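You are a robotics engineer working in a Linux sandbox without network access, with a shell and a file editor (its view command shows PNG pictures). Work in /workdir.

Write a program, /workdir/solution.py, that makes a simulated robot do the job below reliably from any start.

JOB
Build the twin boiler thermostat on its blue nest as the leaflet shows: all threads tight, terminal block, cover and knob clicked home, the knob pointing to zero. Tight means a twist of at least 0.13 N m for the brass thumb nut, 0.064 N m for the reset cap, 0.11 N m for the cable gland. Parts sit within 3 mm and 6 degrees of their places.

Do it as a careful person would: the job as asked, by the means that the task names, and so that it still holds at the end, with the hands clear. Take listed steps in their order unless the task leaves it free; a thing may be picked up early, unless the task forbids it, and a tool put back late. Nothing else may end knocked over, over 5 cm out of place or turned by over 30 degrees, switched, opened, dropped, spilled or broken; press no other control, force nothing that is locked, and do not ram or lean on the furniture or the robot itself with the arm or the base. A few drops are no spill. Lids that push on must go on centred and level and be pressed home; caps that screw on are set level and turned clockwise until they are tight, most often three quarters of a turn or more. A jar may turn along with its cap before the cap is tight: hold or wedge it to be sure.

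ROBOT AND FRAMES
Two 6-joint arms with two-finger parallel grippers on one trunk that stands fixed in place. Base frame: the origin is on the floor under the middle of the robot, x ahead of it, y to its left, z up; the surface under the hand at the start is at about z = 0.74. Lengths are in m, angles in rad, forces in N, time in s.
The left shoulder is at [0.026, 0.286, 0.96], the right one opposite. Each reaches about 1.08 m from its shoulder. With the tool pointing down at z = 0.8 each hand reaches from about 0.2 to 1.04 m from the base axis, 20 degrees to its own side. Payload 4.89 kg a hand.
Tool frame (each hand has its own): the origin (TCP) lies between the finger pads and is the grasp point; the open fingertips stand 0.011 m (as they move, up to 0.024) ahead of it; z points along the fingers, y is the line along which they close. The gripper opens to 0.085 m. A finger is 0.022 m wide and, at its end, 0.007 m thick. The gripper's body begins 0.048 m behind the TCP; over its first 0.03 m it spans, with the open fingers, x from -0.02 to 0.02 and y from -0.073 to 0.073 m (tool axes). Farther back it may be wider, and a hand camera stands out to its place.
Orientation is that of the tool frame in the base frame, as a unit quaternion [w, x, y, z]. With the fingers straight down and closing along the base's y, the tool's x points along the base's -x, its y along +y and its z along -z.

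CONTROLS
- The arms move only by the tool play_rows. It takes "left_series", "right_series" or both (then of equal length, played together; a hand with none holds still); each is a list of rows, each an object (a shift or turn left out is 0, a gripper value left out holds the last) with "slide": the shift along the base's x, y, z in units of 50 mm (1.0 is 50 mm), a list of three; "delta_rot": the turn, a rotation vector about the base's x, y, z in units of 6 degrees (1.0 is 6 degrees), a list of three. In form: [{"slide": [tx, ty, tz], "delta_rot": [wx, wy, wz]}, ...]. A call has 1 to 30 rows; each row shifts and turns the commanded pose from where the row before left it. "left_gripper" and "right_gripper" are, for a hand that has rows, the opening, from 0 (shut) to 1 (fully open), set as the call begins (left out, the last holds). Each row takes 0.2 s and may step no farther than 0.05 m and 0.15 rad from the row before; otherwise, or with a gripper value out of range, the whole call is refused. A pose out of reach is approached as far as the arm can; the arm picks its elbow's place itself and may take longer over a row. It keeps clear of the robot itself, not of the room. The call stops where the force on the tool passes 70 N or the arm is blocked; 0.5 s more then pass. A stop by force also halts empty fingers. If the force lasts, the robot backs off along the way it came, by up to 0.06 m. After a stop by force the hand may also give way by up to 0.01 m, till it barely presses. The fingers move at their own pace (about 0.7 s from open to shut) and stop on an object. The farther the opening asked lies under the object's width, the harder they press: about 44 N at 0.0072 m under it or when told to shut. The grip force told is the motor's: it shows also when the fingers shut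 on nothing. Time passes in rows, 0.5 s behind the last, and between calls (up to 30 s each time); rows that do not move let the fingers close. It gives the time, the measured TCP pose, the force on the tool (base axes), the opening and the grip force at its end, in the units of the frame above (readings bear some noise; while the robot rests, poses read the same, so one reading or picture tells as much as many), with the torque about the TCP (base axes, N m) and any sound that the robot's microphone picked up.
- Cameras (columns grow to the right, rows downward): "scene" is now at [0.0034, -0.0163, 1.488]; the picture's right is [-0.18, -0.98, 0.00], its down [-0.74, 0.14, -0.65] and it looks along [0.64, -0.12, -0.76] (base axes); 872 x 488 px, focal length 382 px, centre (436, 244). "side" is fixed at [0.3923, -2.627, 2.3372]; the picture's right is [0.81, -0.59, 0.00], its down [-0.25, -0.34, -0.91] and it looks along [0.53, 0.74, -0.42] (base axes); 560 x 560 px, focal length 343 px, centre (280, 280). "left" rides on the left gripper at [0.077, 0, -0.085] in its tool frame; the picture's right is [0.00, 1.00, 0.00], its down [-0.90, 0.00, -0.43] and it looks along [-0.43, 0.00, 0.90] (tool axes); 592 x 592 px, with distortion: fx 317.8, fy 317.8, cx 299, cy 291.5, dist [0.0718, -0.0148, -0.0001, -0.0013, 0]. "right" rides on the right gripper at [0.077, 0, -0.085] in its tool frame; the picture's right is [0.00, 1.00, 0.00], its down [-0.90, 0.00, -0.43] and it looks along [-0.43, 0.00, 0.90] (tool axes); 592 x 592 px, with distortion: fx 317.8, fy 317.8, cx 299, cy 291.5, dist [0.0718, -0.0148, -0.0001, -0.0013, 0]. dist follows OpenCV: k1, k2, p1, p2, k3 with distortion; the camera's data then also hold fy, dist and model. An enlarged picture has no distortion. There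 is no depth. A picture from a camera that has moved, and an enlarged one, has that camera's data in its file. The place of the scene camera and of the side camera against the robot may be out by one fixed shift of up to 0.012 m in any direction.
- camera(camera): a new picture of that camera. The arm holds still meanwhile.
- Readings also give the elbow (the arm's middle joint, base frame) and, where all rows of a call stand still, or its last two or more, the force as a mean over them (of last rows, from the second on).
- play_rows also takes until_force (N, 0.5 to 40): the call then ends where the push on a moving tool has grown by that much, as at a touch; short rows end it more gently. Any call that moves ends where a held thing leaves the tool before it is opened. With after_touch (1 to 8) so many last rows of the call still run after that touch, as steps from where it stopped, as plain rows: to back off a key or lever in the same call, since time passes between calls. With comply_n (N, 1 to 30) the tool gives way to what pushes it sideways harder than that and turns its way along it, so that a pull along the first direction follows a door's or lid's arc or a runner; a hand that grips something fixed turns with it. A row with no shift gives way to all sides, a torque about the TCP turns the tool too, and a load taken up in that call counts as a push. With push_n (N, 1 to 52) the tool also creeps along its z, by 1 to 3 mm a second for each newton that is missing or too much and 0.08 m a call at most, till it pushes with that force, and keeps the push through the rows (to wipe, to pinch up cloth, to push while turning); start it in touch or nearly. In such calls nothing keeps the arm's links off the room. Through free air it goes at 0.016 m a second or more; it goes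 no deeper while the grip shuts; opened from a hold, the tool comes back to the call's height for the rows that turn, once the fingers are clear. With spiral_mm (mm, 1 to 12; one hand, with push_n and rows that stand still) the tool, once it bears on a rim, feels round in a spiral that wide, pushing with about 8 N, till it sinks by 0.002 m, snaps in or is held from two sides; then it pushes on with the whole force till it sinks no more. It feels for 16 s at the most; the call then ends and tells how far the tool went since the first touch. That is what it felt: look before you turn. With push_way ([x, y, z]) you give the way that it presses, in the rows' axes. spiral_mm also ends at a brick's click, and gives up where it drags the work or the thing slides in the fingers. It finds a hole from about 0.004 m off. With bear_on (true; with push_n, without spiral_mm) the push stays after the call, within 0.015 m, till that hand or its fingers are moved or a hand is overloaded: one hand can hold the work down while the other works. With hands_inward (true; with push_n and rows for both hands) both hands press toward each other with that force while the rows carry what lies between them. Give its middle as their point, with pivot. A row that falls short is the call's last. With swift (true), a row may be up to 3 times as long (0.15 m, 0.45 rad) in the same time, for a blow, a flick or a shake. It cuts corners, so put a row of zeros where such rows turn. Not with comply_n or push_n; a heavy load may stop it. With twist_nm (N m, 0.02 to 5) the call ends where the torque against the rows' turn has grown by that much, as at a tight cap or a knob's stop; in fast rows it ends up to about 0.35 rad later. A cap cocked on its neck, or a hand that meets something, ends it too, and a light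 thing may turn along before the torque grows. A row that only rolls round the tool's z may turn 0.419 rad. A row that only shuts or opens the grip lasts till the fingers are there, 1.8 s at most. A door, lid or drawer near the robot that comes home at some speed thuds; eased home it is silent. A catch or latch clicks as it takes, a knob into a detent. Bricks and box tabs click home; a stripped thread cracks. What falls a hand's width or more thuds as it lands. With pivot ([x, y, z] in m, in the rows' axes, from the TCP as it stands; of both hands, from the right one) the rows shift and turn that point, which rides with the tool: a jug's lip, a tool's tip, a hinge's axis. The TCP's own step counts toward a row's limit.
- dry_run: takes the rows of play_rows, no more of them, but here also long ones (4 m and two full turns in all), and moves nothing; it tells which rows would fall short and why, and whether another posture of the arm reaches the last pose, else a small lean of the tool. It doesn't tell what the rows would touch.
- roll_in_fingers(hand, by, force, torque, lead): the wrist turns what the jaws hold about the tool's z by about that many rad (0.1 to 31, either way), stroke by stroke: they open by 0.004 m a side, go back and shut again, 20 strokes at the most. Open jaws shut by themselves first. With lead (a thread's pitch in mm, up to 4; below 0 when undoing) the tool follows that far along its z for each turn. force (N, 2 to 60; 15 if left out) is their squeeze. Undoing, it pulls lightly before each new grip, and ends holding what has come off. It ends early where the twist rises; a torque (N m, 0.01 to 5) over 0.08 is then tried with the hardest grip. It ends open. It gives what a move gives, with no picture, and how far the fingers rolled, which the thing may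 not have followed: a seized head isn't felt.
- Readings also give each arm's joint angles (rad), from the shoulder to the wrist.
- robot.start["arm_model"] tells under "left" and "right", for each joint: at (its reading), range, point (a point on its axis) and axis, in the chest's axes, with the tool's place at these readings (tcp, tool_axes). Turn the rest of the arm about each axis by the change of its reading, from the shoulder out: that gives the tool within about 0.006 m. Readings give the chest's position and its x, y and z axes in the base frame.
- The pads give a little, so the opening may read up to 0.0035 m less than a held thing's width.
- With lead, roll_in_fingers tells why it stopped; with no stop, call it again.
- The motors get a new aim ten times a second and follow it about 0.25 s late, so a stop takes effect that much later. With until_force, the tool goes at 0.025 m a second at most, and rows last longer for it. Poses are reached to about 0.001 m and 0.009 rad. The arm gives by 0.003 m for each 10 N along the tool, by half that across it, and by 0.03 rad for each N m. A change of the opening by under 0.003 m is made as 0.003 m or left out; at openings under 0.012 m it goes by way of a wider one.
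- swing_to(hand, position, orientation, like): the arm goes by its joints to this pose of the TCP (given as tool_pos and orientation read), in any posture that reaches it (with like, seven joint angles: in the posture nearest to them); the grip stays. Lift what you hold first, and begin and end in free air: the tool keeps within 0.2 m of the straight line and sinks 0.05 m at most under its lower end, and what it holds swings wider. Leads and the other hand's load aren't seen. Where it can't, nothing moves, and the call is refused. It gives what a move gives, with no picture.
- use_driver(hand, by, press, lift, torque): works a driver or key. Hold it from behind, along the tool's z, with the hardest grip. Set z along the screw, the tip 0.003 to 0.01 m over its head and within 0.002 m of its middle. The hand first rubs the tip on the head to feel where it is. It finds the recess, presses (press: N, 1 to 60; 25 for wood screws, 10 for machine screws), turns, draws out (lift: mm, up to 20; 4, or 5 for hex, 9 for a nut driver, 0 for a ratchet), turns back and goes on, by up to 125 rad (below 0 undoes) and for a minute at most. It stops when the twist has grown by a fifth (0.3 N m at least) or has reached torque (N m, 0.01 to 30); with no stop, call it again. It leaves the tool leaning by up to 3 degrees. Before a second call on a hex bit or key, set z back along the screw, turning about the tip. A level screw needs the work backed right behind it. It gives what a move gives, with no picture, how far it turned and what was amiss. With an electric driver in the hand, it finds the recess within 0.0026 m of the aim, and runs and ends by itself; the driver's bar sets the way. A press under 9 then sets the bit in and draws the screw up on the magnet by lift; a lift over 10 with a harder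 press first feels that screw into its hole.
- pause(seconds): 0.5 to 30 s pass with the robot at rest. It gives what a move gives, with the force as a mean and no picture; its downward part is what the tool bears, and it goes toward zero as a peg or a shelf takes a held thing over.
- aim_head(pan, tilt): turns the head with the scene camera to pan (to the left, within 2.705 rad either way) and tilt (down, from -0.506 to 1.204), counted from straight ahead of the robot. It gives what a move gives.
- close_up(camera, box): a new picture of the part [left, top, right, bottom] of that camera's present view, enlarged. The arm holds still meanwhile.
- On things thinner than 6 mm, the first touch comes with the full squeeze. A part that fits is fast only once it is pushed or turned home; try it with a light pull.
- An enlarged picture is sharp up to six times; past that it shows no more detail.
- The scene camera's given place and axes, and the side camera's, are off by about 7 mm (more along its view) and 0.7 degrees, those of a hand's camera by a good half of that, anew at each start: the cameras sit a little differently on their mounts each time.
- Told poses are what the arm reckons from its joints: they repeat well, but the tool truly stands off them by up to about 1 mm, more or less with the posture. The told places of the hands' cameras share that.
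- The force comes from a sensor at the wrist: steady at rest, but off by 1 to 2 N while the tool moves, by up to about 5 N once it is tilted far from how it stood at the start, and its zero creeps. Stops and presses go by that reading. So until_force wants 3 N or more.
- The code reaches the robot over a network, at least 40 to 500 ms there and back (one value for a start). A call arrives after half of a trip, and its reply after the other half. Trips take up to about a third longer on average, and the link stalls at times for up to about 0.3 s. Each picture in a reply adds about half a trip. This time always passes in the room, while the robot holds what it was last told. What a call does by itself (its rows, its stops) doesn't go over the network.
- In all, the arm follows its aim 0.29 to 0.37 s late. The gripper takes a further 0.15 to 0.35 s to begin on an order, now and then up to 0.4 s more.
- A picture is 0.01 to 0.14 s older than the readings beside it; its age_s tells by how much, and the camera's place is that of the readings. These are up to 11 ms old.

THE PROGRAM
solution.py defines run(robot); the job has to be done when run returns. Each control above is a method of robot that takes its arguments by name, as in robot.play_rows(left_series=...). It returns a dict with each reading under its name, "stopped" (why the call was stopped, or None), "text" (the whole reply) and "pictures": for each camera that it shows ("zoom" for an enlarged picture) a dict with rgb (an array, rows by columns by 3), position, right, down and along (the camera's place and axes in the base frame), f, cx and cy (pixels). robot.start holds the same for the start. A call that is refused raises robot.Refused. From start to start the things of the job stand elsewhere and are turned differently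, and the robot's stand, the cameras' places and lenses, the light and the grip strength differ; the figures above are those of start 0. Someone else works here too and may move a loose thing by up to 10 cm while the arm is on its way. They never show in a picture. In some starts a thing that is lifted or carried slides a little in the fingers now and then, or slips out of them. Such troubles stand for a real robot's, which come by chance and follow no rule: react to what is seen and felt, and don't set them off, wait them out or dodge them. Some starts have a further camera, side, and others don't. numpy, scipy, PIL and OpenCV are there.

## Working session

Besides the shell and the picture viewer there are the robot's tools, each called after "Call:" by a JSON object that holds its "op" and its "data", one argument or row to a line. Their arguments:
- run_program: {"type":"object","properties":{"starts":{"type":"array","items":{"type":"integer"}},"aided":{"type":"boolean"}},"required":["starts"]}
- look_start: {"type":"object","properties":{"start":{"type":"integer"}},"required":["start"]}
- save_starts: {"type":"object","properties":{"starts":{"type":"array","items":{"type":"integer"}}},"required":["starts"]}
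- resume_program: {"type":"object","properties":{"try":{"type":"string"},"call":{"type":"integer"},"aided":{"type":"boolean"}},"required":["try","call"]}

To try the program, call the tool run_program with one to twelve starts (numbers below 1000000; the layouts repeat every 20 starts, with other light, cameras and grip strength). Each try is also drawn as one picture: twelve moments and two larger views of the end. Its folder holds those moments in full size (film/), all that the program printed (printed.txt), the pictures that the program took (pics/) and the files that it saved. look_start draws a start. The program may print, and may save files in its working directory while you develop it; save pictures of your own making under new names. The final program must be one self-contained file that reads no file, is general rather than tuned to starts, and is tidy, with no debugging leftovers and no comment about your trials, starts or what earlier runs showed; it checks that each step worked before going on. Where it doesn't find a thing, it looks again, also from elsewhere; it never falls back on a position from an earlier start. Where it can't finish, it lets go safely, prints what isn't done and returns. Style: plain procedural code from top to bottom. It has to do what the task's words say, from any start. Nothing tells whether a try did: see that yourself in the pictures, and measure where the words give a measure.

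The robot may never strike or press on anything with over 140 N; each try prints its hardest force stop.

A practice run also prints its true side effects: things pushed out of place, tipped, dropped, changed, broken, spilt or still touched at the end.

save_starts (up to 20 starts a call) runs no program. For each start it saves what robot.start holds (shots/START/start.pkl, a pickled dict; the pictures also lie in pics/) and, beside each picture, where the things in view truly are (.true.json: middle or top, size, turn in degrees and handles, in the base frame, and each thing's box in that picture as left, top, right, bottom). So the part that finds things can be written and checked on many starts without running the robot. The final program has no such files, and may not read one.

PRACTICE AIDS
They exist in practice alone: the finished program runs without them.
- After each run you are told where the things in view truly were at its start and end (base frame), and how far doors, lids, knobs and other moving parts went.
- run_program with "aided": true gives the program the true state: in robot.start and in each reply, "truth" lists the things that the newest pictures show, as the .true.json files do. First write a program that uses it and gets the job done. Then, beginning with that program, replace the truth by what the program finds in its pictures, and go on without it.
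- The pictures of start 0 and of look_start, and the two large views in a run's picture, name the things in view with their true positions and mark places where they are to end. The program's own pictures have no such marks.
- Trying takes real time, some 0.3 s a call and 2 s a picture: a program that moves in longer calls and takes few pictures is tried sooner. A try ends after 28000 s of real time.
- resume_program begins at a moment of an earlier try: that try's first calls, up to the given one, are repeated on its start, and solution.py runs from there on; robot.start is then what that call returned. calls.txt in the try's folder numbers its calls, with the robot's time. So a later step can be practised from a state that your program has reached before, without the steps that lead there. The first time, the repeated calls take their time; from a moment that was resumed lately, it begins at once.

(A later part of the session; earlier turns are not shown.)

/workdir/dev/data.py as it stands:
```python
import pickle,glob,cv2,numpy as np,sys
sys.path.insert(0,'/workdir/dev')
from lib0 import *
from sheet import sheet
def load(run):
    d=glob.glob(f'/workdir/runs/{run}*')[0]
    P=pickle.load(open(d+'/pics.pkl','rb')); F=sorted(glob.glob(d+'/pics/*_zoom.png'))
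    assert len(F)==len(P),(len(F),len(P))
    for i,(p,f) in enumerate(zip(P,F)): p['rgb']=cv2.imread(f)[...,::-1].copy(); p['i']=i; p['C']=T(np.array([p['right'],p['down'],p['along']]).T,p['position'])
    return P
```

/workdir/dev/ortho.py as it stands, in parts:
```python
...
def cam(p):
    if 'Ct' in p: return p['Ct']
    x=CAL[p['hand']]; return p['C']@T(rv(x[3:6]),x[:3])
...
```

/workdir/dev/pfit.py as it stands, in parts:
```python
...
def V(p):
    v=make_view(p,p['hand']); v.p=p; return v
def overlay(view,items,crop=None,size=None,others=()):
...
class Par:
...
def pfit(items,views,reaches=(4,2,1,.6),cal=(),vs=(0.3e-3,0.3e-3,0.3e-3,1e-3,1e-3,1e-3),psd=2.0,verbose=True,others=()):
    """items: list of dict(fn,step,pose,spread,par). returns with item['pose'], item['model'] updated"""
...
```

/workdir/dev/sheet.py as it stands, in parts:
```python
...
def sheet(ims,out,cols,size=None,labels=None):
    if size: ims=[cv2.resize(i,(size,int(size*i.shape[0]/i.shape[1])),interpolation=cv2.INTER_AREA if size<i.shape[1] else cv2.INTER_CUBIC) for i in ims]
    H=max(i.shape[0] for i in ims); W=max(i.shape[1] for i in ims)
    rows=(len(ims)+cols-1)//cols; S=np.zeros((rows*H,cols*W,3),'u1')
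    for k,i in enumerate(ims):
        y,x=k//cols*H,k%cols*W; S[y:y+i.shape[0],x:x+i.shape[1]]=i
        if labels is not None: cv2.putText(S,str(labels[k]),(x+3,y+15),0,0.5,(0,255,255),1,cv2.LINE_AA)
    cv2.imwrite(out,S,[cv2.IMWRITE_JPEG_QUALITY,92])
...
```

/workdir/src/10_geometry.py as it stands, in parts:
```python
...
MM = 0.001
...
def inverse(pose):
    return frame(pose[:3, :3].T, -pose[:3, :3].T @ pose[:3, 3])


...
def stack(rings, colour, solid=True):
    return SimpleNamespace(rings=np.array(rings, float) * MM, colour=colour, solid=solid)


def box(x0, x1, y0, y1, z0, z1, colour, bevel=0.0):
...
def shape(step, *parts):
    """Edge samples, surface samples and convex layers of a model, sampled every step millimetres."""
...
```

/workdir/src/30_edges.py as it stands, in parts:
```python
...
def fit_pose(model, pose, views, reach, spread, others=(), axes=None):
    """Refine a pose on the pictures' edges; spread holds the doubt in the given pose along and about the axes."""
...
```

Call:
{"op": "run_program", "data": {
  "starts": [0]
}}

```text
start 0: the program ran to its end; ended at 66 s after 49 calls; force stops 0; side effects: none; picture: runs/005_start0/film.png
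truly, at the start (base frame, m): thermostat chassis middle [0.559, 0.173, 0.78], turned -7.0 degrees; bulb sensor middle [0.8, -0.14, 0.751], turned -67.0 degrees; ceramic switch deck middle [0.513, 0.284, 0.755], turned 158.0 degrees; push pin middle [0.642, 0.251, 0.75], turned -19.0 degrees; copper contact blade middle [0.706, 0.134, 0.744], turned -132.0 degrees; return spring middle [0.593, -0.355, 0.747], turned 161.0 degrees; bulb sensor middle [0.809, 0.146, 0.751], turned 60.0 degrees; ceramic switch deck middle [0.82, -0.03, 0.755], turned -9.0 degrees; push pin middle [0.809, 0.221, 0.75], turned 91.0 degrees; copper contact blade middle [0.749, 0.347, 0.744], turned -154.0 degrees; return spring middle [0.578, -0.326, 0.747], turned -27.0 degrees; spindle bridge middle [0.495, -0.019, 0.765], turned 89.0 degrees; dial bezel middle [0.693, -0.434, 0.744], turned -135.0 degrees; terminal block middle [0.786, -0.403, 0.748], turned 20.0 degrees; brass thumb nut middle [0.498, 0.045, 0.746], turned -123.0 degrees; brass thumb nut middle [0.545, -0.027, 0.745], turned 171.0 degrees
truly, at the end (base frame, m): thermostat chassis middle [0.559, 0.173, 0.78], turned -7.0 degrees; bulb sensor middle [0.8, -0.14, 0.751], turned -67.0 degrees; ceramic switch deck middle [0.513, 0.284, 0.755], turned 158.0 degrees; copper contact blade middle [0.706, 0.134, 0.744], turned -132.0 degrees; return spring middle [0.593, -0.355, 0.747], turned 161.0 degrees; bulb sensor middle [0.809, 0.146, 0.751], turned 60.0 degrees; ceramic switch deck middle [0.82, -0.03, 0.755], turned -9.0 degrees; copper contact blade middle [0.749, 0.347, 0.744], turned -154.0 degrees; return spring middle [0.578, -0.326, 0.747], turned -27.0 degrees; spindle bridge middle [0.495, -0.019,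 0.765], turned 89.0 degrees; dial bezel middle [0.693, -0.434, 0.744], turned -135.0 degrees; terminal block middle [0.786, -0.403, 0.748], turned 20.0 degrees; brass thumb nut middle [0.545, -0.027, 0.745], turned 171.0 degrees; thermostat cover middle [0.754, -0.277, 0.769], turned -161.0 degrees; pointer knob middle [0.602, -0.501, 0.75], turned -77.0 degrees; reset cap middle [0.542, -0.197, 0.748], turned -126.0 degrees
e now lies on the row's line, as far along as the tool got
0.06 0.0605 [0.6195, 0.4198, 0.759] [0.3, -0.5, 1.5] [0.6194, 0.4198, 0.759] [-0.1, -0.4, 1.2] 2.5
STOP stopped in row 7 (left hand): the force on the tool changed by as much as was asked; the commanded pose now lies on the row's line, as far along as the tool got
0.04 0.0403 [0.6201, 0.42, 0.7623] [0.1, 0.4, 1.7] [0.62, 0.42, 0.7623] [0.1, 0.0, 1.0] 2.1000000000000014
STOP stopped in row 7 (left hand): the force on the tool changed by as much as was asked; the commanded pose now lies on the row's line, as far along as the tool got
0.02 0.0203 [0.62, 0.42, 0.7641] [0.2, -0.1, 1.3] [0.6199, 0.4199, 0.7641] [-0.2, -0.3, 1.1] 2.1000000000000014
STOP stopped in row 6 (left hand): the force on the tool changed by as much as was asked; the commanded pose now lies on the row's line, as far along as the tool got
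0.0 0.0 [0.62, 0.4202, 0.764] [0.3, -0.3, 1.2] [0.6199, 0.4202, 0.764] [0.1, -0.1, 1.0] 2.0
t: 63.4
left_tool_pos: [0.62, 0.4202, 0.764]
left_orientation: [0.0, -0.001, 1.0, 0.0]
left_ft_force: [0.3, -0.3, 1.2]
left_wrist_torque: [0.03, 0.04, 0.01]
left_finger_gap: 0.0
left_gripper_force: 31.8
left_joint angles: [-0.241, 0.536, 0.0, 1.99, 2.524, 1.571, -0.239]
left_elbow: [0.2719, 0.4651, 1.3259]
right_tool_pos: [0.4499, -0.6201, 1.1007]
right_orientation: [0.0, -0.001, 1.0, 0.002]
right_ft_force: [-0.1, 0.7, -0.2]
right_wrist_torque: [-0.11, -0.02, -0.02]
right_finger_gap: 0.0851
right_gripper_force: 0.1
right_joint angles: [-0.787, -0.173, 0.0, 1.834, 1.66, 1.569, -0.787]
right_elbow: [0.0131, -0.3629, 1.3791]
left joints allow a turn about the tool's z of: [2.793, -3.316]
chest position: [-0.0001, -0.0001, 0.9599]
chest axes: [[1.0, 0.0, 0.0], [0.0, 1.0, 0.0], [0.0, 0.0, 1.0]]
head pan, tilt: [-0.18, 0.859]
stopped in row 6 (left hand): the force on the tool changed by as much as was asked; the commanded pose now lies on the row's line, as far along as the tool got
dict_keys(['stopped', 't', 'left_tool_pos', 'left_orientation', 'left_ft_force', 'left_wrist_torque', 'left_finger_gap', 'left_gripper_force', 'left_joint angles', 'left_elbow', 'right_tool_pos', 'right_orientation', 'right_ft_force', 'right_wrist_torque', 'right_finger_gap', 'right_gripper_force', 'right_joint angles', 'right_elbow', "left joints allow a turn about the tool's z of", 'chest position', 'chest axes', 'head pan, tilt', 'stopped in row 6 (left hand)', 'pictures'])
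dict_keys(['stopped', 'text', 'taken', 'pictures']) taken
```

```bash
cd /workdir/dev; cp -r ../runs/005_start0 ../keep/; head -12 ../runs/005_start0/printed.txt | cut -c1-200; python3 - <<'EOF'
from pfit import *
P=load('005'); o=O.ortho
R=[p for p in P if 'other' in p]
for p in R: print(p['i'],(inverse(p['other'])@O.cam(p))[:3,3],p['ogap'])
O.stack([[o(R[k],R[k]['other'],'x',0,(-85,85),(-130,35),2.9) for k in (0,1,2)],[o(R[4],R[4]['other'],'y',0,(-60,125),(-170,35),2.9),o(R[7],R[7]['other'],'y',0,(-150,150),(-320,35),1.7,20),o(R[3],R[3]['other'],'x',0,(-150,150),(-320,35),1.7,20)]])
EOF
```

```text
[-0.36295028 -0.45924176  2.40307836 -0.34903381  1.31113928 -1.21061175]
True
0.085 0.0851 0.2 9.3
0.04 0.0403 0.0 11.3
0.0 0.0 30.7 13.4
True
0.085 0.0851 0.1 19.1
0.04 0.0395 0.0 21.1
0.0 0.0 35.5 22.9
STOP stopped in row 13 (left hand): the force on the tool changed by as much as was asked; the commanded pose now lies on the row's line, as far along as the tool got
0.085 0.0851 [0.6203, 0.4201, 0.7511] [0.3, 0.2, 0.8] [0.6204, 0.4201, 0.7511] [0.2, 0.1, 0.6] 3.200000000000003
STOP stopped in row 9 (left hand): the force on the tool changed by as much as was asked; the commanded pose now lies on the row's line, as far along as the tool got
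0 [ 0.41  0.   -0.12] 0.0851
2 [ 0.41  0.   -0.12] 0.0403
4 [ 0.41  0.   -0.12] 0.0
6 [ 0.41  0.   -0.12] 0
7 [ 0.   -0.41 -0.12] 0.0851
8 [ 0.   -0.41 -0.12] 0.0395
9 [ 0.   -0.41 -0.12] 0.0
10 [ 0.   -0.41 -0.12] 0
```

View /workdir/view/s.jpg

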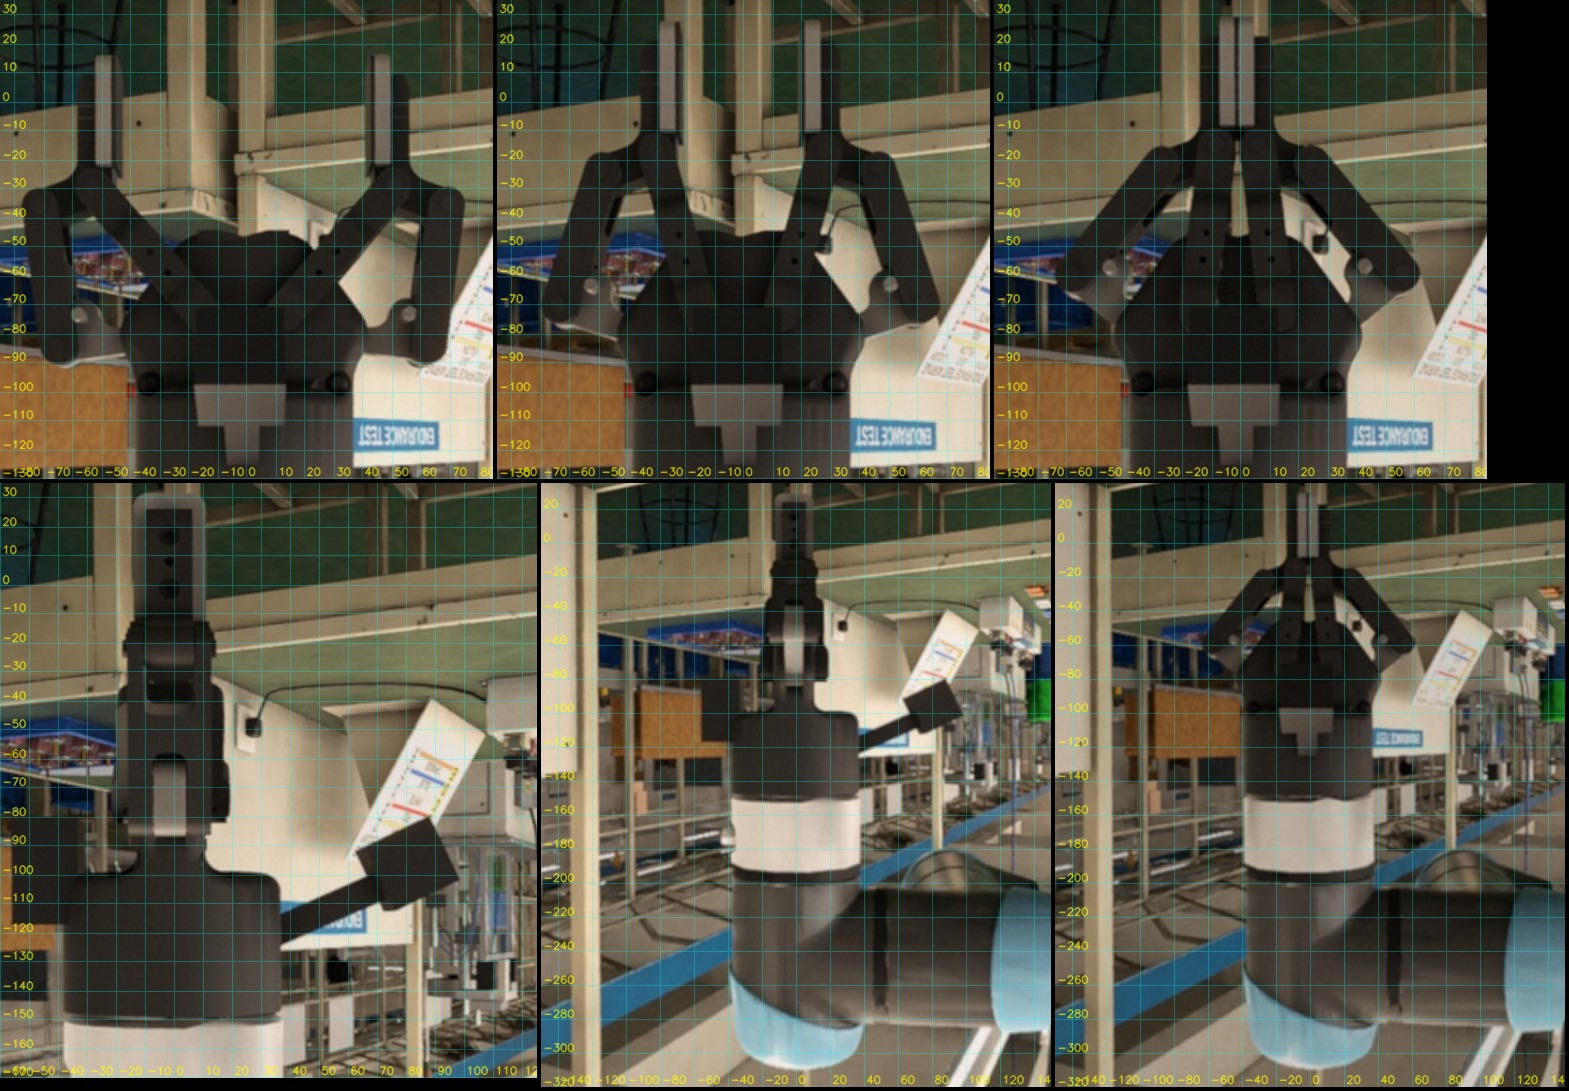

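```bash
cd /workdir/dev
python3 - <<'EOF'
from pfit import *
P=load('005')
def tip(g): return 24.2-(57.15-np.sqrt(57.15**2-(g/2-6)**2))
def pads(g): t=tip(g); return lambda p:[box(-p('w',11),p('w',11),a,b,t-p('l',37.5),t,'grey') for a,b in((g/2+p('o',0),g/2+p('t',7)),(-g/2-p('t',7),-g/2-p('o',0)))]
ims=[]
for i,g in ((1,85.1),(3,40.3),(5,0)):
    v=V(P[i]); m=shape(1,*pads(g)(Par())); ims.append(overlay(v,[(m,P[i]['tool'])],True,520))
    q,s=fit_pose(m,P[i]['tool'],[v],2*MM,[.002]*3+[.001]*3); print(g,(inverse(P[i]['tool'])@q)[:3,3]*1000,s)
Q=load('003') if False else None
import json
j=json.load(open('/workdir/runs/003_start0/pics/003_zoom.json')); p={k:np.array(v) if isinstance(v,list) else v for k,v in j.items()}; p['rgb']=cv2.imread('/workdir/runs/003_start0/pics/003_zoom.png')[...,::-1].copy(); p['hand']='right'
tool=pickle.load(open('/workdir/runs/003_start0/pics.pkl','rb'))[0]['tool']; v=V(p); m=shape(1,*pads(85.1)(Par())); ims.append(overlay(v,[(m,tool)],True,520))
q,s=fit_pose(m,tool,[v],2*MM,[.002]*3+[.001]*3); print((inverse(tool)@q)[:3,3]*1000,s)
sheet([ims[0][150:370],ims[1][100:420],ims[3][150:370]],'/workdir/view/s.jpg',3)
EOF
```

```text
85.1 [0.74 0.89 0.89] 0.5196497246980253
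40.3 [0.91 0.85 0.78] 0.5459751339008855
0 [-1.75  0.12  1.49] 0.47841613917319004
[-0.93 -0.51  0.29] 0.5075443395796136
```

View /workdir/view/s.jpg

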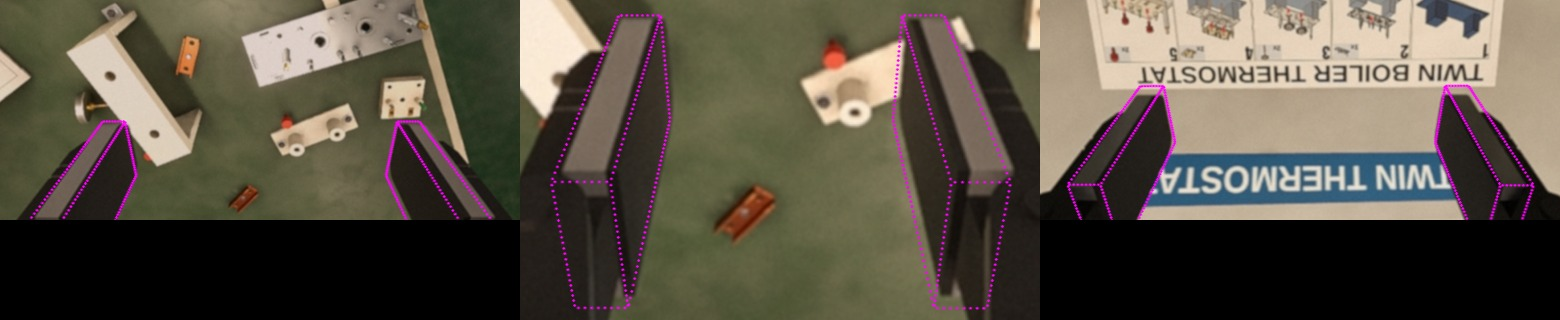

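```bash
cd /workdir; ls -la . src dev keep runs 2>/dev/null | head -120
```

```text
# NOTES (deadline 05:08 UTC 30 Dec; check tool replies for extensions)
Leaflet steps: 1 nest, 2 chassis, 3 2x bulb sensor, 4 2x deck, 5 2x push pin, 6 2x blade, 7 2x spring, 8 terminal block, 9 bridge,
10 2x thumb nut, 11 cover, 12 gland+reset cap+bezel, 13 knob.
Cream holders (bolted, empty, fixed relative to nest): sensor rack, chassis rest, bridge rest, pin holder, spring holder, gland holder.
Parts scattered; cover on its side, sensors lie (tilt 77), gland lies; chassis/bridge often tilted on things; parts may be under rack / between towers. Layout 12: bench turned ~40 deg.
shots/N: start pickles+truth (truth list capped at 16 things in view; 1 mm / 1 deg rounding). dev/topview.py -> view/top*.jpg
Machine: 2 cores, 3 GB, no compiler, no torch.
## Leaflet orientation (seen from robot, nest label at front): narrow tower left(+y), wide tower right. Chassis terminal end over wide tower, deck pins at back row.
Decks: brass contacts to front, green post at right (both). Terminal: side holes face right/outward. Bridge: brass spindle left, red pin right.
Cover: label front, bezel boss left, reset middle, gland right. Knob pointer -> left (to the '0').
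Program runs on this machine (cwd runs/NNN_startS), may import /workdir/dev while developing. close_up ~1 s real. dev/sheet.py RUN cols size ids -> view/s.jpg
.:
total 48
drwxr-xr-x 10 agent agent 4096 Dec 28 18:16 .
drwxr-xr-x 22 root  root  4096 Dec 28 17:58 ..
drwxr-xr-x  3 agent agent 4096 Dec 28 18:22 dev
drwxr-xr-x  4 agent agent 4096 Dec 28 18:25 keep
drwxr-xr-x  2 agent agent 4096 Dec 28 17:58 pics
drwxr-xr-x  6 agent agent 4096 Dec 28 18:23 runs
drwxr-xr-x 22 agent agent 4096 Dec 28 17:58 shots
-rw-r--r--  1 agent agent 1729 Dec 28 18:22 solution.py
drwxr-xr-x  2 agent agent 4096 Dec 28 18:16 src
drwxr-xr-x  3 agent agent 4096 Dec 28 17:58 start0
drwxr-xr-x  2 agent agent 4096 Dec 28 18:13 view

dev:
total 72
drwxr-xr-x  3 agent agent 4096 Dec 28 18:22 .
drwxr-xr-x 10 agent agent 4096 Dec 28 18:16 ..
drwxr-xr-x  2 agent agent 4096 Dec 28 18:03 __pycache__
-rw-r--r--  1 agent agent 2251 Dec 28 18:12 ba.py
-rw-r--r--  1 agent agent  478 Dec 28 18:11 data.py
-rw-r--r--  1 agent agent 4636 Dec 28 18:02 lib0.py
-rw-r--r--  1 agent agent 1224 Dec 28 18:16 m1.py
-rw-r--r--  1 agent agent 1519 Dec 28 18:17 m2.py
-rw-r--r--  1 agent agent 7721 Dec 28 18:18 m3.py
-rw-r--r--  1 agent agent  740 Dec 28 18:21 m4.py
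-rw-r--r--  1 agent agent 2130 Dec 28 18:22 m5.py
-rw-r--r--  1 agent agent 1772 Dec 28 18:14 ortho.py
-rw-r--r--  1 agent agent 5540 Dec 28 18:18 pfit.py
-rw-r--r--  1 agent agent 1019 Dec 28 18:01 sheet.py
-rw-r--r--  1 agent agent 1084 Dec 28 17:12 topview.py

keep:
total 48
drwxr-xr-x  4 agent agent 4096 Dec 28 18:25 .
drwxr-xr-x 10 agent agent 4096 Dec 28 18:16 ..
drwxr-xr-x  4 agent agent 4096 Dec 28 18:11 004_start0
drwxr-xr-x  4 agent agent 4096 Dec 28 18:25 005_start0
-rw-r--r--  1 agent agent  796 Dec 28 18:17 S.pkl
-rw-r--r--  1 agent agent  309 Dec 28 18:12 cal004.pkl
-rw-r--r--  1 agent agent  293 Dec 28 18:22 cal_model.pkl
-rw-r--r--  1 agent agent 6630 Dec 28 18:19 fit1.pkl
-rw-r--r--  1 agent agent 7948 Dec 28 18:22 fit2.pkl
-rw-r--r--  1 agent agent  278 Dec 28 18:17 nest.pkl

runs:
total 24
drwxr-xr-x  6 agent agent 4096 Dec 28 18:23 .
drwxr-xr-x 10 agent agent 4096 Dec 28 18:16 ..
drwxr-xr-x  3 agent agent 4096 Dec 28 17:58 002_start0
drwxr-xr-x  4 agent agent 4096 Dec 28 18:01 003_start0
drwxr-xr-x  4 agent agent 4096 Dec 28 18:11 004_start0
drwxr-xr-x  4 agent agent 4096 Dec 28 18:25 005_start0

src:
total 28
drwxr-xr-x  2 agent agent 4096 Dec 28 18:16 .
drwxr-xr-x 10 agent agent 4096 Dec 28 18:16 ..
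-rw-r--r--  1 agent agent 9028 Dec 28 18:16 10_geometry.py
-rw-r--r--  1 agent agent 7374 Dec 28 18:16 30_edges.py
```

```bash
cd /workdir; cat src/10_geometry.py src/30_edges.py
```

```text
import cv2
import numpy as np
from scipy.spatial import cKDTree
from scipy.spatial.transform import Rotation
from types import SimpleNamespace

# ---------------------------------------------------------------- rigid motions

MM = 0.001
UP = np.array([0.0, 0.0, 1.0])


def unit(v):
    v = np.asarray(v, float)
    return v / np.maximum(np.linalg.norm(v, axis=-1, keepdims=True), 1e-12)


def turn(rotvec):
    return cv2.Rodrigues(np.asarray(rotvec, float))[0]


def rotvec(rot):
    return Rotation.from_matrix(rot).as_rotvec()


def frame(rot=None, pos=(0, 0, 0)):
    pose = np.eye(4)
    if rot is not None:
        pose[:3, :3] = rot
    pose[:3, 3] = pos
    return pose


def at(x=0.0, y=0.0, z=0.0, yaw=0.0):
    """A pose from millimetres and a turn about z."""
    return frame(turn([0, 0, yaw]), (x * MM, y * MM, z * MM))


def inverse(pose):
    return frame(pose[:3, :3].T, -pose[:3, :3].T @ pose[:3, 3])


def apply(pose, points):
    return np.asarray(points) @ pose[:3, :3].T + pose[:3, 3]


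def shifted(pose, shift):
    return frame(pose[:3, :3], pose[:3, 3] + shift)


def twist(x):
    return frame(turn(x[3:6]), x[:3])


def angle(a, b):
    return float(np.arccos(np.clip(unit(a) @ unit(b), -1, 1)))


def aligning(a, b):
    """The least rotation that takes direction a to direction b."""
    axis = np.cross(a, b)
    if np.linalg.norm(axis) < 1e-9:
        axis = np.cross(a, [0.6, 0.8, 0.0]) if abs(unit(a)[2]) > 0.5 else np.cross(a, UP)
    return turn(unit(axis) * angle(a, b))


# ---------------------------------------------------------------- shapes
# A shape is a union of stacks; a stack is a pile of convex polygons (given in mm).


def stack(rings, colour, solid=True):
    return SimpleNamespace(rings=np.array(rings, float) * MM, colour=colour, solid=solid)


def box(x0, x1, y0, y1, z0, z1, colour, bevel=0.0):
    def ring(z, inset):
        a, b, c, d = x0 + inset, x1 - inset, y0 + inset, y1 - inset
        if not bevel:
            return [(a, c, z), (b, c, z), (b, d, z), (a, d, z)]
        e = bevel - 0.6 * inset
        return [(a, c + e, z), (a + e, c, z), (b - e, c, z), (b, c + e, z),
                (b, d - e, z), (b - e, d, z), (a + e, d, z), (a, d - e, z)]
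    levels = [(z0, bevel), (z0 + bevel, 0), (z1 - bevel, 0), (z1, bevel)] if bevel else [(z0, 0), (z1, 0)]
    return stack([ring(*level) for level in levels], colour)


def lathe(x, y, profile, colour, sides=None, solid=True):
    """A turned body from (radius, height) pairs; with sides, a prism with its corners at that radius."""
    n = sides or (12 if max(r for r, _ in profile) < 4.9 else 24)
    grow = 1.0 if sides else 1.0 + (np.pi / n) ** 2 / 4
    steps = np.arange(n) * 2 * np.pi / n
    return stack([[(x + grow * r * np.cos(a), y + grow * r * np.sin(a), z) for a in steps] for r, z in profile],
                 colour, solid)


def rod(x, y, radius, z0, z1, colour, sides=None):
    return lathe(x, y, [(radius, z0), (radius, z1)], colour, sides)


def bore(x, y, radius, z0, z1):
    return lathe(x, y, [(radius, z0), (radius, z1)], None, solid=False)


def stack_normals(rings):
    following = np.roll(rings, -1, axis=1)
    return unit(np.cross(following[1:] - rings[:-1], rings[1:] - following[:-1]))


def stack_edges(part):
    """Ends of each edge and the normals of the two faces that meet in it."""
    rings, sides = part.rings, stack_normals(part.rings) * (1 if part.solid else -1)
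    cap = np.tile(UP, (1, rings.shape[1], 1))
    faces = np.concatenate([-cap, sides, cap])
    edges = np.stack([rings, np.roll(rings, -1, axis=1), faces[:-1], faces[1:]], axis=2).reshape(-1, 4, 3)
    if not part.solid:
        return edges
    ribs = np.stack([rings[:-1], rings[1:], np.roll(sides, 1, axis=1), sides], axis=2).reshape(-1, 4, 3)
    return np.concatenate([edges, ribs])


def stack_slabs(part):
    """The stack's convex layers as (bounding planes, corners)."""
    slabs = []
    for low, high, normals in zip(part.rings, part.rings[1:], stack_normals(part.rings)):
        if high[0, 2] - low[0, 2] > 0.05 * MM:
            planes = np.tile([0.0, 0.0, 1.0, -high[0, 2]], (26, 1))
            planes[1] = [0.0, 0.0, -1.0, low[0, 2]]
            planes[2:2 + len(low)] = np.column_stack([normals, -np.sum(normals * low, axis=1)])
            slabs.append((planes, np.concatenate([low, high])))
    return slabs


def stack_skin(part, step, rng):
    """Points strewn evenly over the stack's surface, with their normals."""
    rings = np.concatenate([np.broadcast_to(part.rings[:1].mean(axis=1), part.rings[:1].shape), part.rings,
                            np.broadcast_to(part.rings[-1:].mean(axis=1), part.rings[:1].shape)])
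    following = np.roll(rings, -1, axis=1)
    corners = np.concatenate([np.stack([rings[:-1], following[:-1], following[1:]], axis=2),
                              np.stack([rings[:-1], following[1:], rings[1:]], axis=2)]).reshape(-1, 3, 3)
    normals = np.cross(corners[:, 1] - corners[:, 0], corners[:, 2] - corners[:, 0])
    area = np.cumsum(np.linalg.norm(normals, axis=1) / 2)
    count = int(area[-1] / step ** 2) + 1
    chosen = np.searchsorted(area, (np.arange(count) + 0.5) * area[-1] / count)
    return np.einsum('nk,nkj->nj', rng.dirichlet([1, 1, 1], count), corners[chosen]), unit(normals[chosen])


def shape(step, *parts):
    """Edge samples, surface samples and convex layers of a model, sampled every step millimetres."""
    step *= MM
    edges = np.concatenate([stack_edges(part) for part in parts])
    length = np.linalg.norm(edges[:, 1] - edges[:, 0], axis=1)
    count = np.ceil(length / step + 1e-6).astype(int)
    index = np.repeat(np.arange(len(edges)), count)
    share = np.concatenate([(np.arange(n) + 0.5) / n for n in count])[:, None]
    slabs = [slab for part in parts if part.solid for slab in stack_slabs(part)]
    corners = np.concatenate([c for _, c in slabs])
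    model = SimpleNamespace(
        step=step, index=index, share=share, low=corners.min(axis=0), high=corners.max(axis=0),
        points=edges[index, 0] * (1 - share) + edges[index, 1] * share,
        tangents=unit(edges[index, 1] - edges[index, 0]), faces=edges[index, 2:], weights=(length / count / step)[index],
        sharp=np.sum(edges[index, 2] * edges[index, 3], axis=1) < 0.6,
        planes=np.array([p for p, _ in slabs]), corners=[c for _, c in slabs],
        centres=np.array([c.mean(axis=0) for _, c in slabs]),
        radii=np.array([np.linalg.norm(c - c.mean(axis=0), axis=1).max() for _, c in slabs]))
    model.middle = (model.low + model.high) / 2
    model.radius = np.linalg.norm(corners - model.middle, axis=1).max()
    rng = np.random.default_rng(0)
    skins = [(*stack_skin(part, step, rng), part.colour) for part in parts if part.solid]
    skin, normals = np.concatenate([s[0] for s in skins]), np.concatenate([s[1] for s in skins])
    colours = np.concatenate([[s[2]] * len(s[0]) for s in skins])
    keep = clearance(model, skin + 0.2 * MM * normals, MM) > 0
    for part in parts:
        if not part.solid:
            low, high = part.rings[0].mean(axis=0), part.rings[-1].mean(axis=0)
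            wide = np.linalg.norm(part.rings[0, 0] - low)
            keep &= (np.linalg.norm(skin[:, :2] - low[:2], axis=1) > wide) | (skin[:, 2] < low[2] - 0.1 * MM) \
                | (skin[:, 2] > high[2] + 0.1 * MM)
    model.skin, model.normals, model.colours = skin[keep], normals[keep], colours[keep]
    model.cloud = np.concatenate([model.skin, model.points[model.sharp]])
    return model


def squared_distances(a, b):
    return np.sum(a * a, axis=1)[:, None] - 2 * a @ b.T + np.sum(b * b, axis=1)


def clearance(model, points, limit):
    """Distance of each point from the model, negative inside, at most limit."""
    result = np.full(len(points), limit, float)
    near = np.flatnonzero(np.all((points > model.low - limit) & (points < model.high + limit), axis=1))
    i, s = np.nonzero(squared_distances(points[near], model.centres) < (model.radii + limit) ** 2)
    planes = model.planes[s]
    depth = np.einsum('nkj,nj->nk', planes[..., :3], points[near[i]]) + planes[..., 3]
    np.minimum.at(result, near[i], depth.max(axis=1))
    return result


def hidden(model, points, eye, shrink=0.3 * MM):
    """Which points the model hides from the eye; all in the model's frame."""
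    way = points - eye
    far = np.linalg.norm(way, axis=1)
    way /= far[:, None]
    centres = model.centres - eye
    along = way @ centres.T
    i, s = np.nonzero((np.sum(centres ** 2, axis=1) - along ** 2 < model.radii ** 2)
                      & (along - model.radii < far[:, None]))
    outside = (model.planes[..., :3] @ eye + model.planes[..., 3] + shrink)[s]
    slope = np.einsum('nkj,nj->nk', model.planes[s, :, :3], way[i]) + 1e-12
    crossing = -outside / slope
    enter = np.where(slope < 0, crossing, 0).max(axis=1)
    leave = np.where(slope > 0, crossing, far[i, None]).min(axis=1)
    result = np.zeros(len(points), bool)
    result[i[enter < np.minimum(leave, far[i])]] = True
    return result
# ---------------------------------------------------------------- fitting models to the edges in pictures


def make_view(picture, camera):
    told = frame(np.column_stack([picture['right'], picture['down'], picture['along']]), picture['position'])
    return SimpleNamespace(rgb=picture['rgb'], f=picture['f'], centre=np.array([picture['cx'], picture['cy']]) - 0.5,
                           told=told, camera=camera, blockers=[], cache={})


def eye_pose(view):
    return view.told @ MOUNT_ERROR[view.camera]


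def pixels(view, local):
    """Pixel places of points given in the camera's frame."""
    return view.centre + view.f * local[..., :2] / np.maximum(local[..., 2:], 1e-3)


def inside(view, uv, margin=2.0):
    return np.all((uv > margin) & (uv < np.array(view.rgb.shape[1::-1]) - 1 - margin), axis=-1)


def lookup(image, uv):
    return cv2.remap(image, np.ascontiguousarray(uv, np.float32), None, cv2.INTER_LINEAR,
                     borderMode=cv2.BORDER_REPLICATE)


def gradients(view, blur):
    """Per pixel, the colour change as a structure tensor (xx - yy, 2 xy, xx + yy), in grey levels per edge."""
    if blur not in view.cache:
        soft = cv2.GaussianBlur(view.rgb.astype(np.float32), (0, 0), blur)
        gain = np.hypot(blur, 1.0) * 2.5 / 8 / np.sqrt((soft.mean(axis=2, keepdims=True) + 30) / 110)
        gx, gy = (cv2.Sobel(soft, cv2.CV_32F, i, 1 - i) * gain for i in (1, 0))
        xx, yy, xy = (gx * gx).mean(axis=2), (gy * gy).mean(axis=2), (gx * gy).mean(axis=2)
        view.cache[blur] = np.dstack([xx - yy, 2 * xy, xx + yy]).astype(np.float32)
    return view.cache[blur]


def unblocked(view, model, pose, points, others):
    """Which of the model's points lie in the picture and are hidden by nothing."""
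    eye = eye_pose(view)
    world = apply(pose, points)
    seen = inside(view, pixels(view, apply(inverse(eye), world)))
    middle = apply(pose, model.middle) - eye[:3, 3]
    for other, place in [(model, pose)] + view.blockers + others:
        centre = apply(place, other.middle) - eye[:3, 3]
        nearest = middle * np.clip(centre @ middle / (middle @ middle), 0, 1)
        if seen.any() and np.linalg.norm(centre - nearest) < other.radius + model.radius:
            back = inverse(place)
            seen[seen] = ~hidden(other, apply(back, world[seen]), apply(back, eye[:3, 3]))
    return seen


def facing_edges(model, eye):
    """The edge samples that are an outline or a sharp crease as seen from the eye (in the model's frame)."""
    front = np.einsum('nkj,nj->nk', model.faces, eye - model.points) > 0
    return np.flatnonzero((front[:, 0] != front[:, 1]) | (model.sharp & front[:, 0]))


def edge_normals(view, local, points, tangents):
    uv = pixels(view, apply(local, points))
    along = (pixels(view, apply(local, points + 0.1 * MM * tangents)) - uv) / (0.1 * MM)
    return uv, unit(along[:, ::-1] * [1, -1]), np.linalg.norm(along, axis=1)


def match_edges(view, model, pose, reach, others=()):
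    """For each visible edge sample, the picture's edges that lie within reach across it."""
    local = inverse(eye_pose(view)) @ pose
    chosen = facing_edges(model, inverse(local)[:3, 3])
    chosen = chosen[unblocked(view, model, pose, model.points[chosen], list(others))]
    if len(chosen) < 8:
        return None
    points = model.points[chosen]
    uv, normals, stretch = edge_normals(view, local, points, model.tangents[chosen])
    scale = view.f / apply(local, model.middle)[2]
    step = max(reach * scale / 12, 0.4)
    offsets = np.arange(-13, 14) * step
    tensor = lookup(gradients(view, 0.8 if step < 0.9 else 1.5 if step < 2 else 3.0),
                    uv[:, None] + offsets[None, :, None] * normals[:, None])
    across = tensor[..., 0] * (normals[:, :1] ** 2 - normals[:, 1:] ** 2) + tensor[..., 1] * 2 * normals[:, :1] * normals[:, 1:]
    profile = np.sqrt(np.maximum(1.8 * across - 0.8 * tensor[..., 2], 0))
    before, middle, after = profile[:, :-2], profile[:, 1:-1], profile[:, 2:]
    peaks = np.where((middle >= before) & (middle > after), middle, 0)
    places = offsets[1:-1] + step * np.clip(0.5 * (after - before) / np.maximum(2 * middle - before - after, 1e-6), -0.5, 0.5)
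    best = np.argsort(-peaks, axis=1)[:, :4]
    peaks = np.take_along_axis(peaks, best, axis=1)
    return SimpleNamespace(
        view=view, chosen=chosen, points=points, normals=normals, scale=scale,
        targets=np.sum(uv * normals, axis=1)[:, None] + np.take_along_axis(places, best, axis=1),
        strength=peaks ** 2 / (peaks ** 2 + 12.0 ** 2) * (0.5 + 0.5 * peaks / (peaks[:, :1] + 1e-6)),
        weights=model.weights[chosen] * np.minimum(stretch / scale, 1))


def across_edges(match, local):
    return np.sum(pixels(match.view, apply(local, match.points)) * match.normals, axis=1)


def assign(match, now, width):
    """Soft assignment of samples to picture edges: the pull on each (m) and how far it is to be trusted."""
    off = (match.targets - now[:, None]) / match.scale
    liking = match.strength * np.exp(-0.5 * (off / max(width, 0.8 / match.scale)) ** 2)
    total = liking.sum(axis=1)
    return (liking * off).sum(axis=1) / (total + 1e-9), match.weights * total / (total + 0.25), liking.max(axis=1)


def solve(matches, locate, x, spread, width):
    """Gauss-Newton on x, where locate(x, match) is the model's pose in that match's camera and x is about zero +- spread."""
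    now = [across_edges(m, locate(x, m)) for m in matches]
    slopes = [np.column_stack([across_edges(m, locate(x + 1e-5 * e, m)) - base for e in np.eye(len(x))]) / (1e-5 * m.scale)
              for m, base in zip(matches, now)]
    change = np.zeros(len(x))
    for share in (1.0, 0.8, 0.65, 0.5, 0.5):
        lhs, rhs = np.diag(1 / spread ** 2), -(x + change) / spread ** 2
        for match, base, slope in zip(matches, now, slopes):
            pull, trust, _ = assign(match, base + slope @ change * match.scale, width * share)
            trust = trust * min(0.25, 40 / match.weights.sum()) / max(0.25 * MM, width * share, 1 / match.scale) ** 2
            lhs += slope.T @ (slope * trust[:, None])
            rhs += slope.T @ (pull * trust)
        change += np.linalg.solve(lhs, rhs)
    return x + change


def edge_score(matches, locate, width=0.4 * MM):
    """The share of the visible edges that the pictures bear out."""
    found = sum(m.weights @ assign(m, across_edges(m, locate(m)), width)[2] for m in matches)
    return found / max(sum(m.weights.sum() for m in matches), 1e-9)


def fit_pose(model, pose, views, reach, spread, others=(), axes=None):
    """Refine a pose on the pictures' edges; spread holds the doubt in the given pose along and about the axes."""
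    pivot = frame(axes, apply(pose, model.middle))
    tail = inverse(pivot) @ pose
    spread, x = np.asarray(spread, float), np.zeros(6)
    heads = {id(view): inverse(eye_pose(view)) @ pivot for view in views}

    def locate(values, match):
        return heads[id(match.view)] @ twist(values) @ tail

    while True:
        matches = [m for m in (match_edges(v, model, pivot @ twist(x) @ tail, reach, others) for v in views) if m]
        if not matches:
            return pose, 0.0
        x = solve(matches, locate, x, spread, reach / 2.2)
        if reach < 0.8 * MM:
            return pivot @ twist(x) @ tail, edge_score(matches, lambda m: locate(x, m))
        reach /= 2
```

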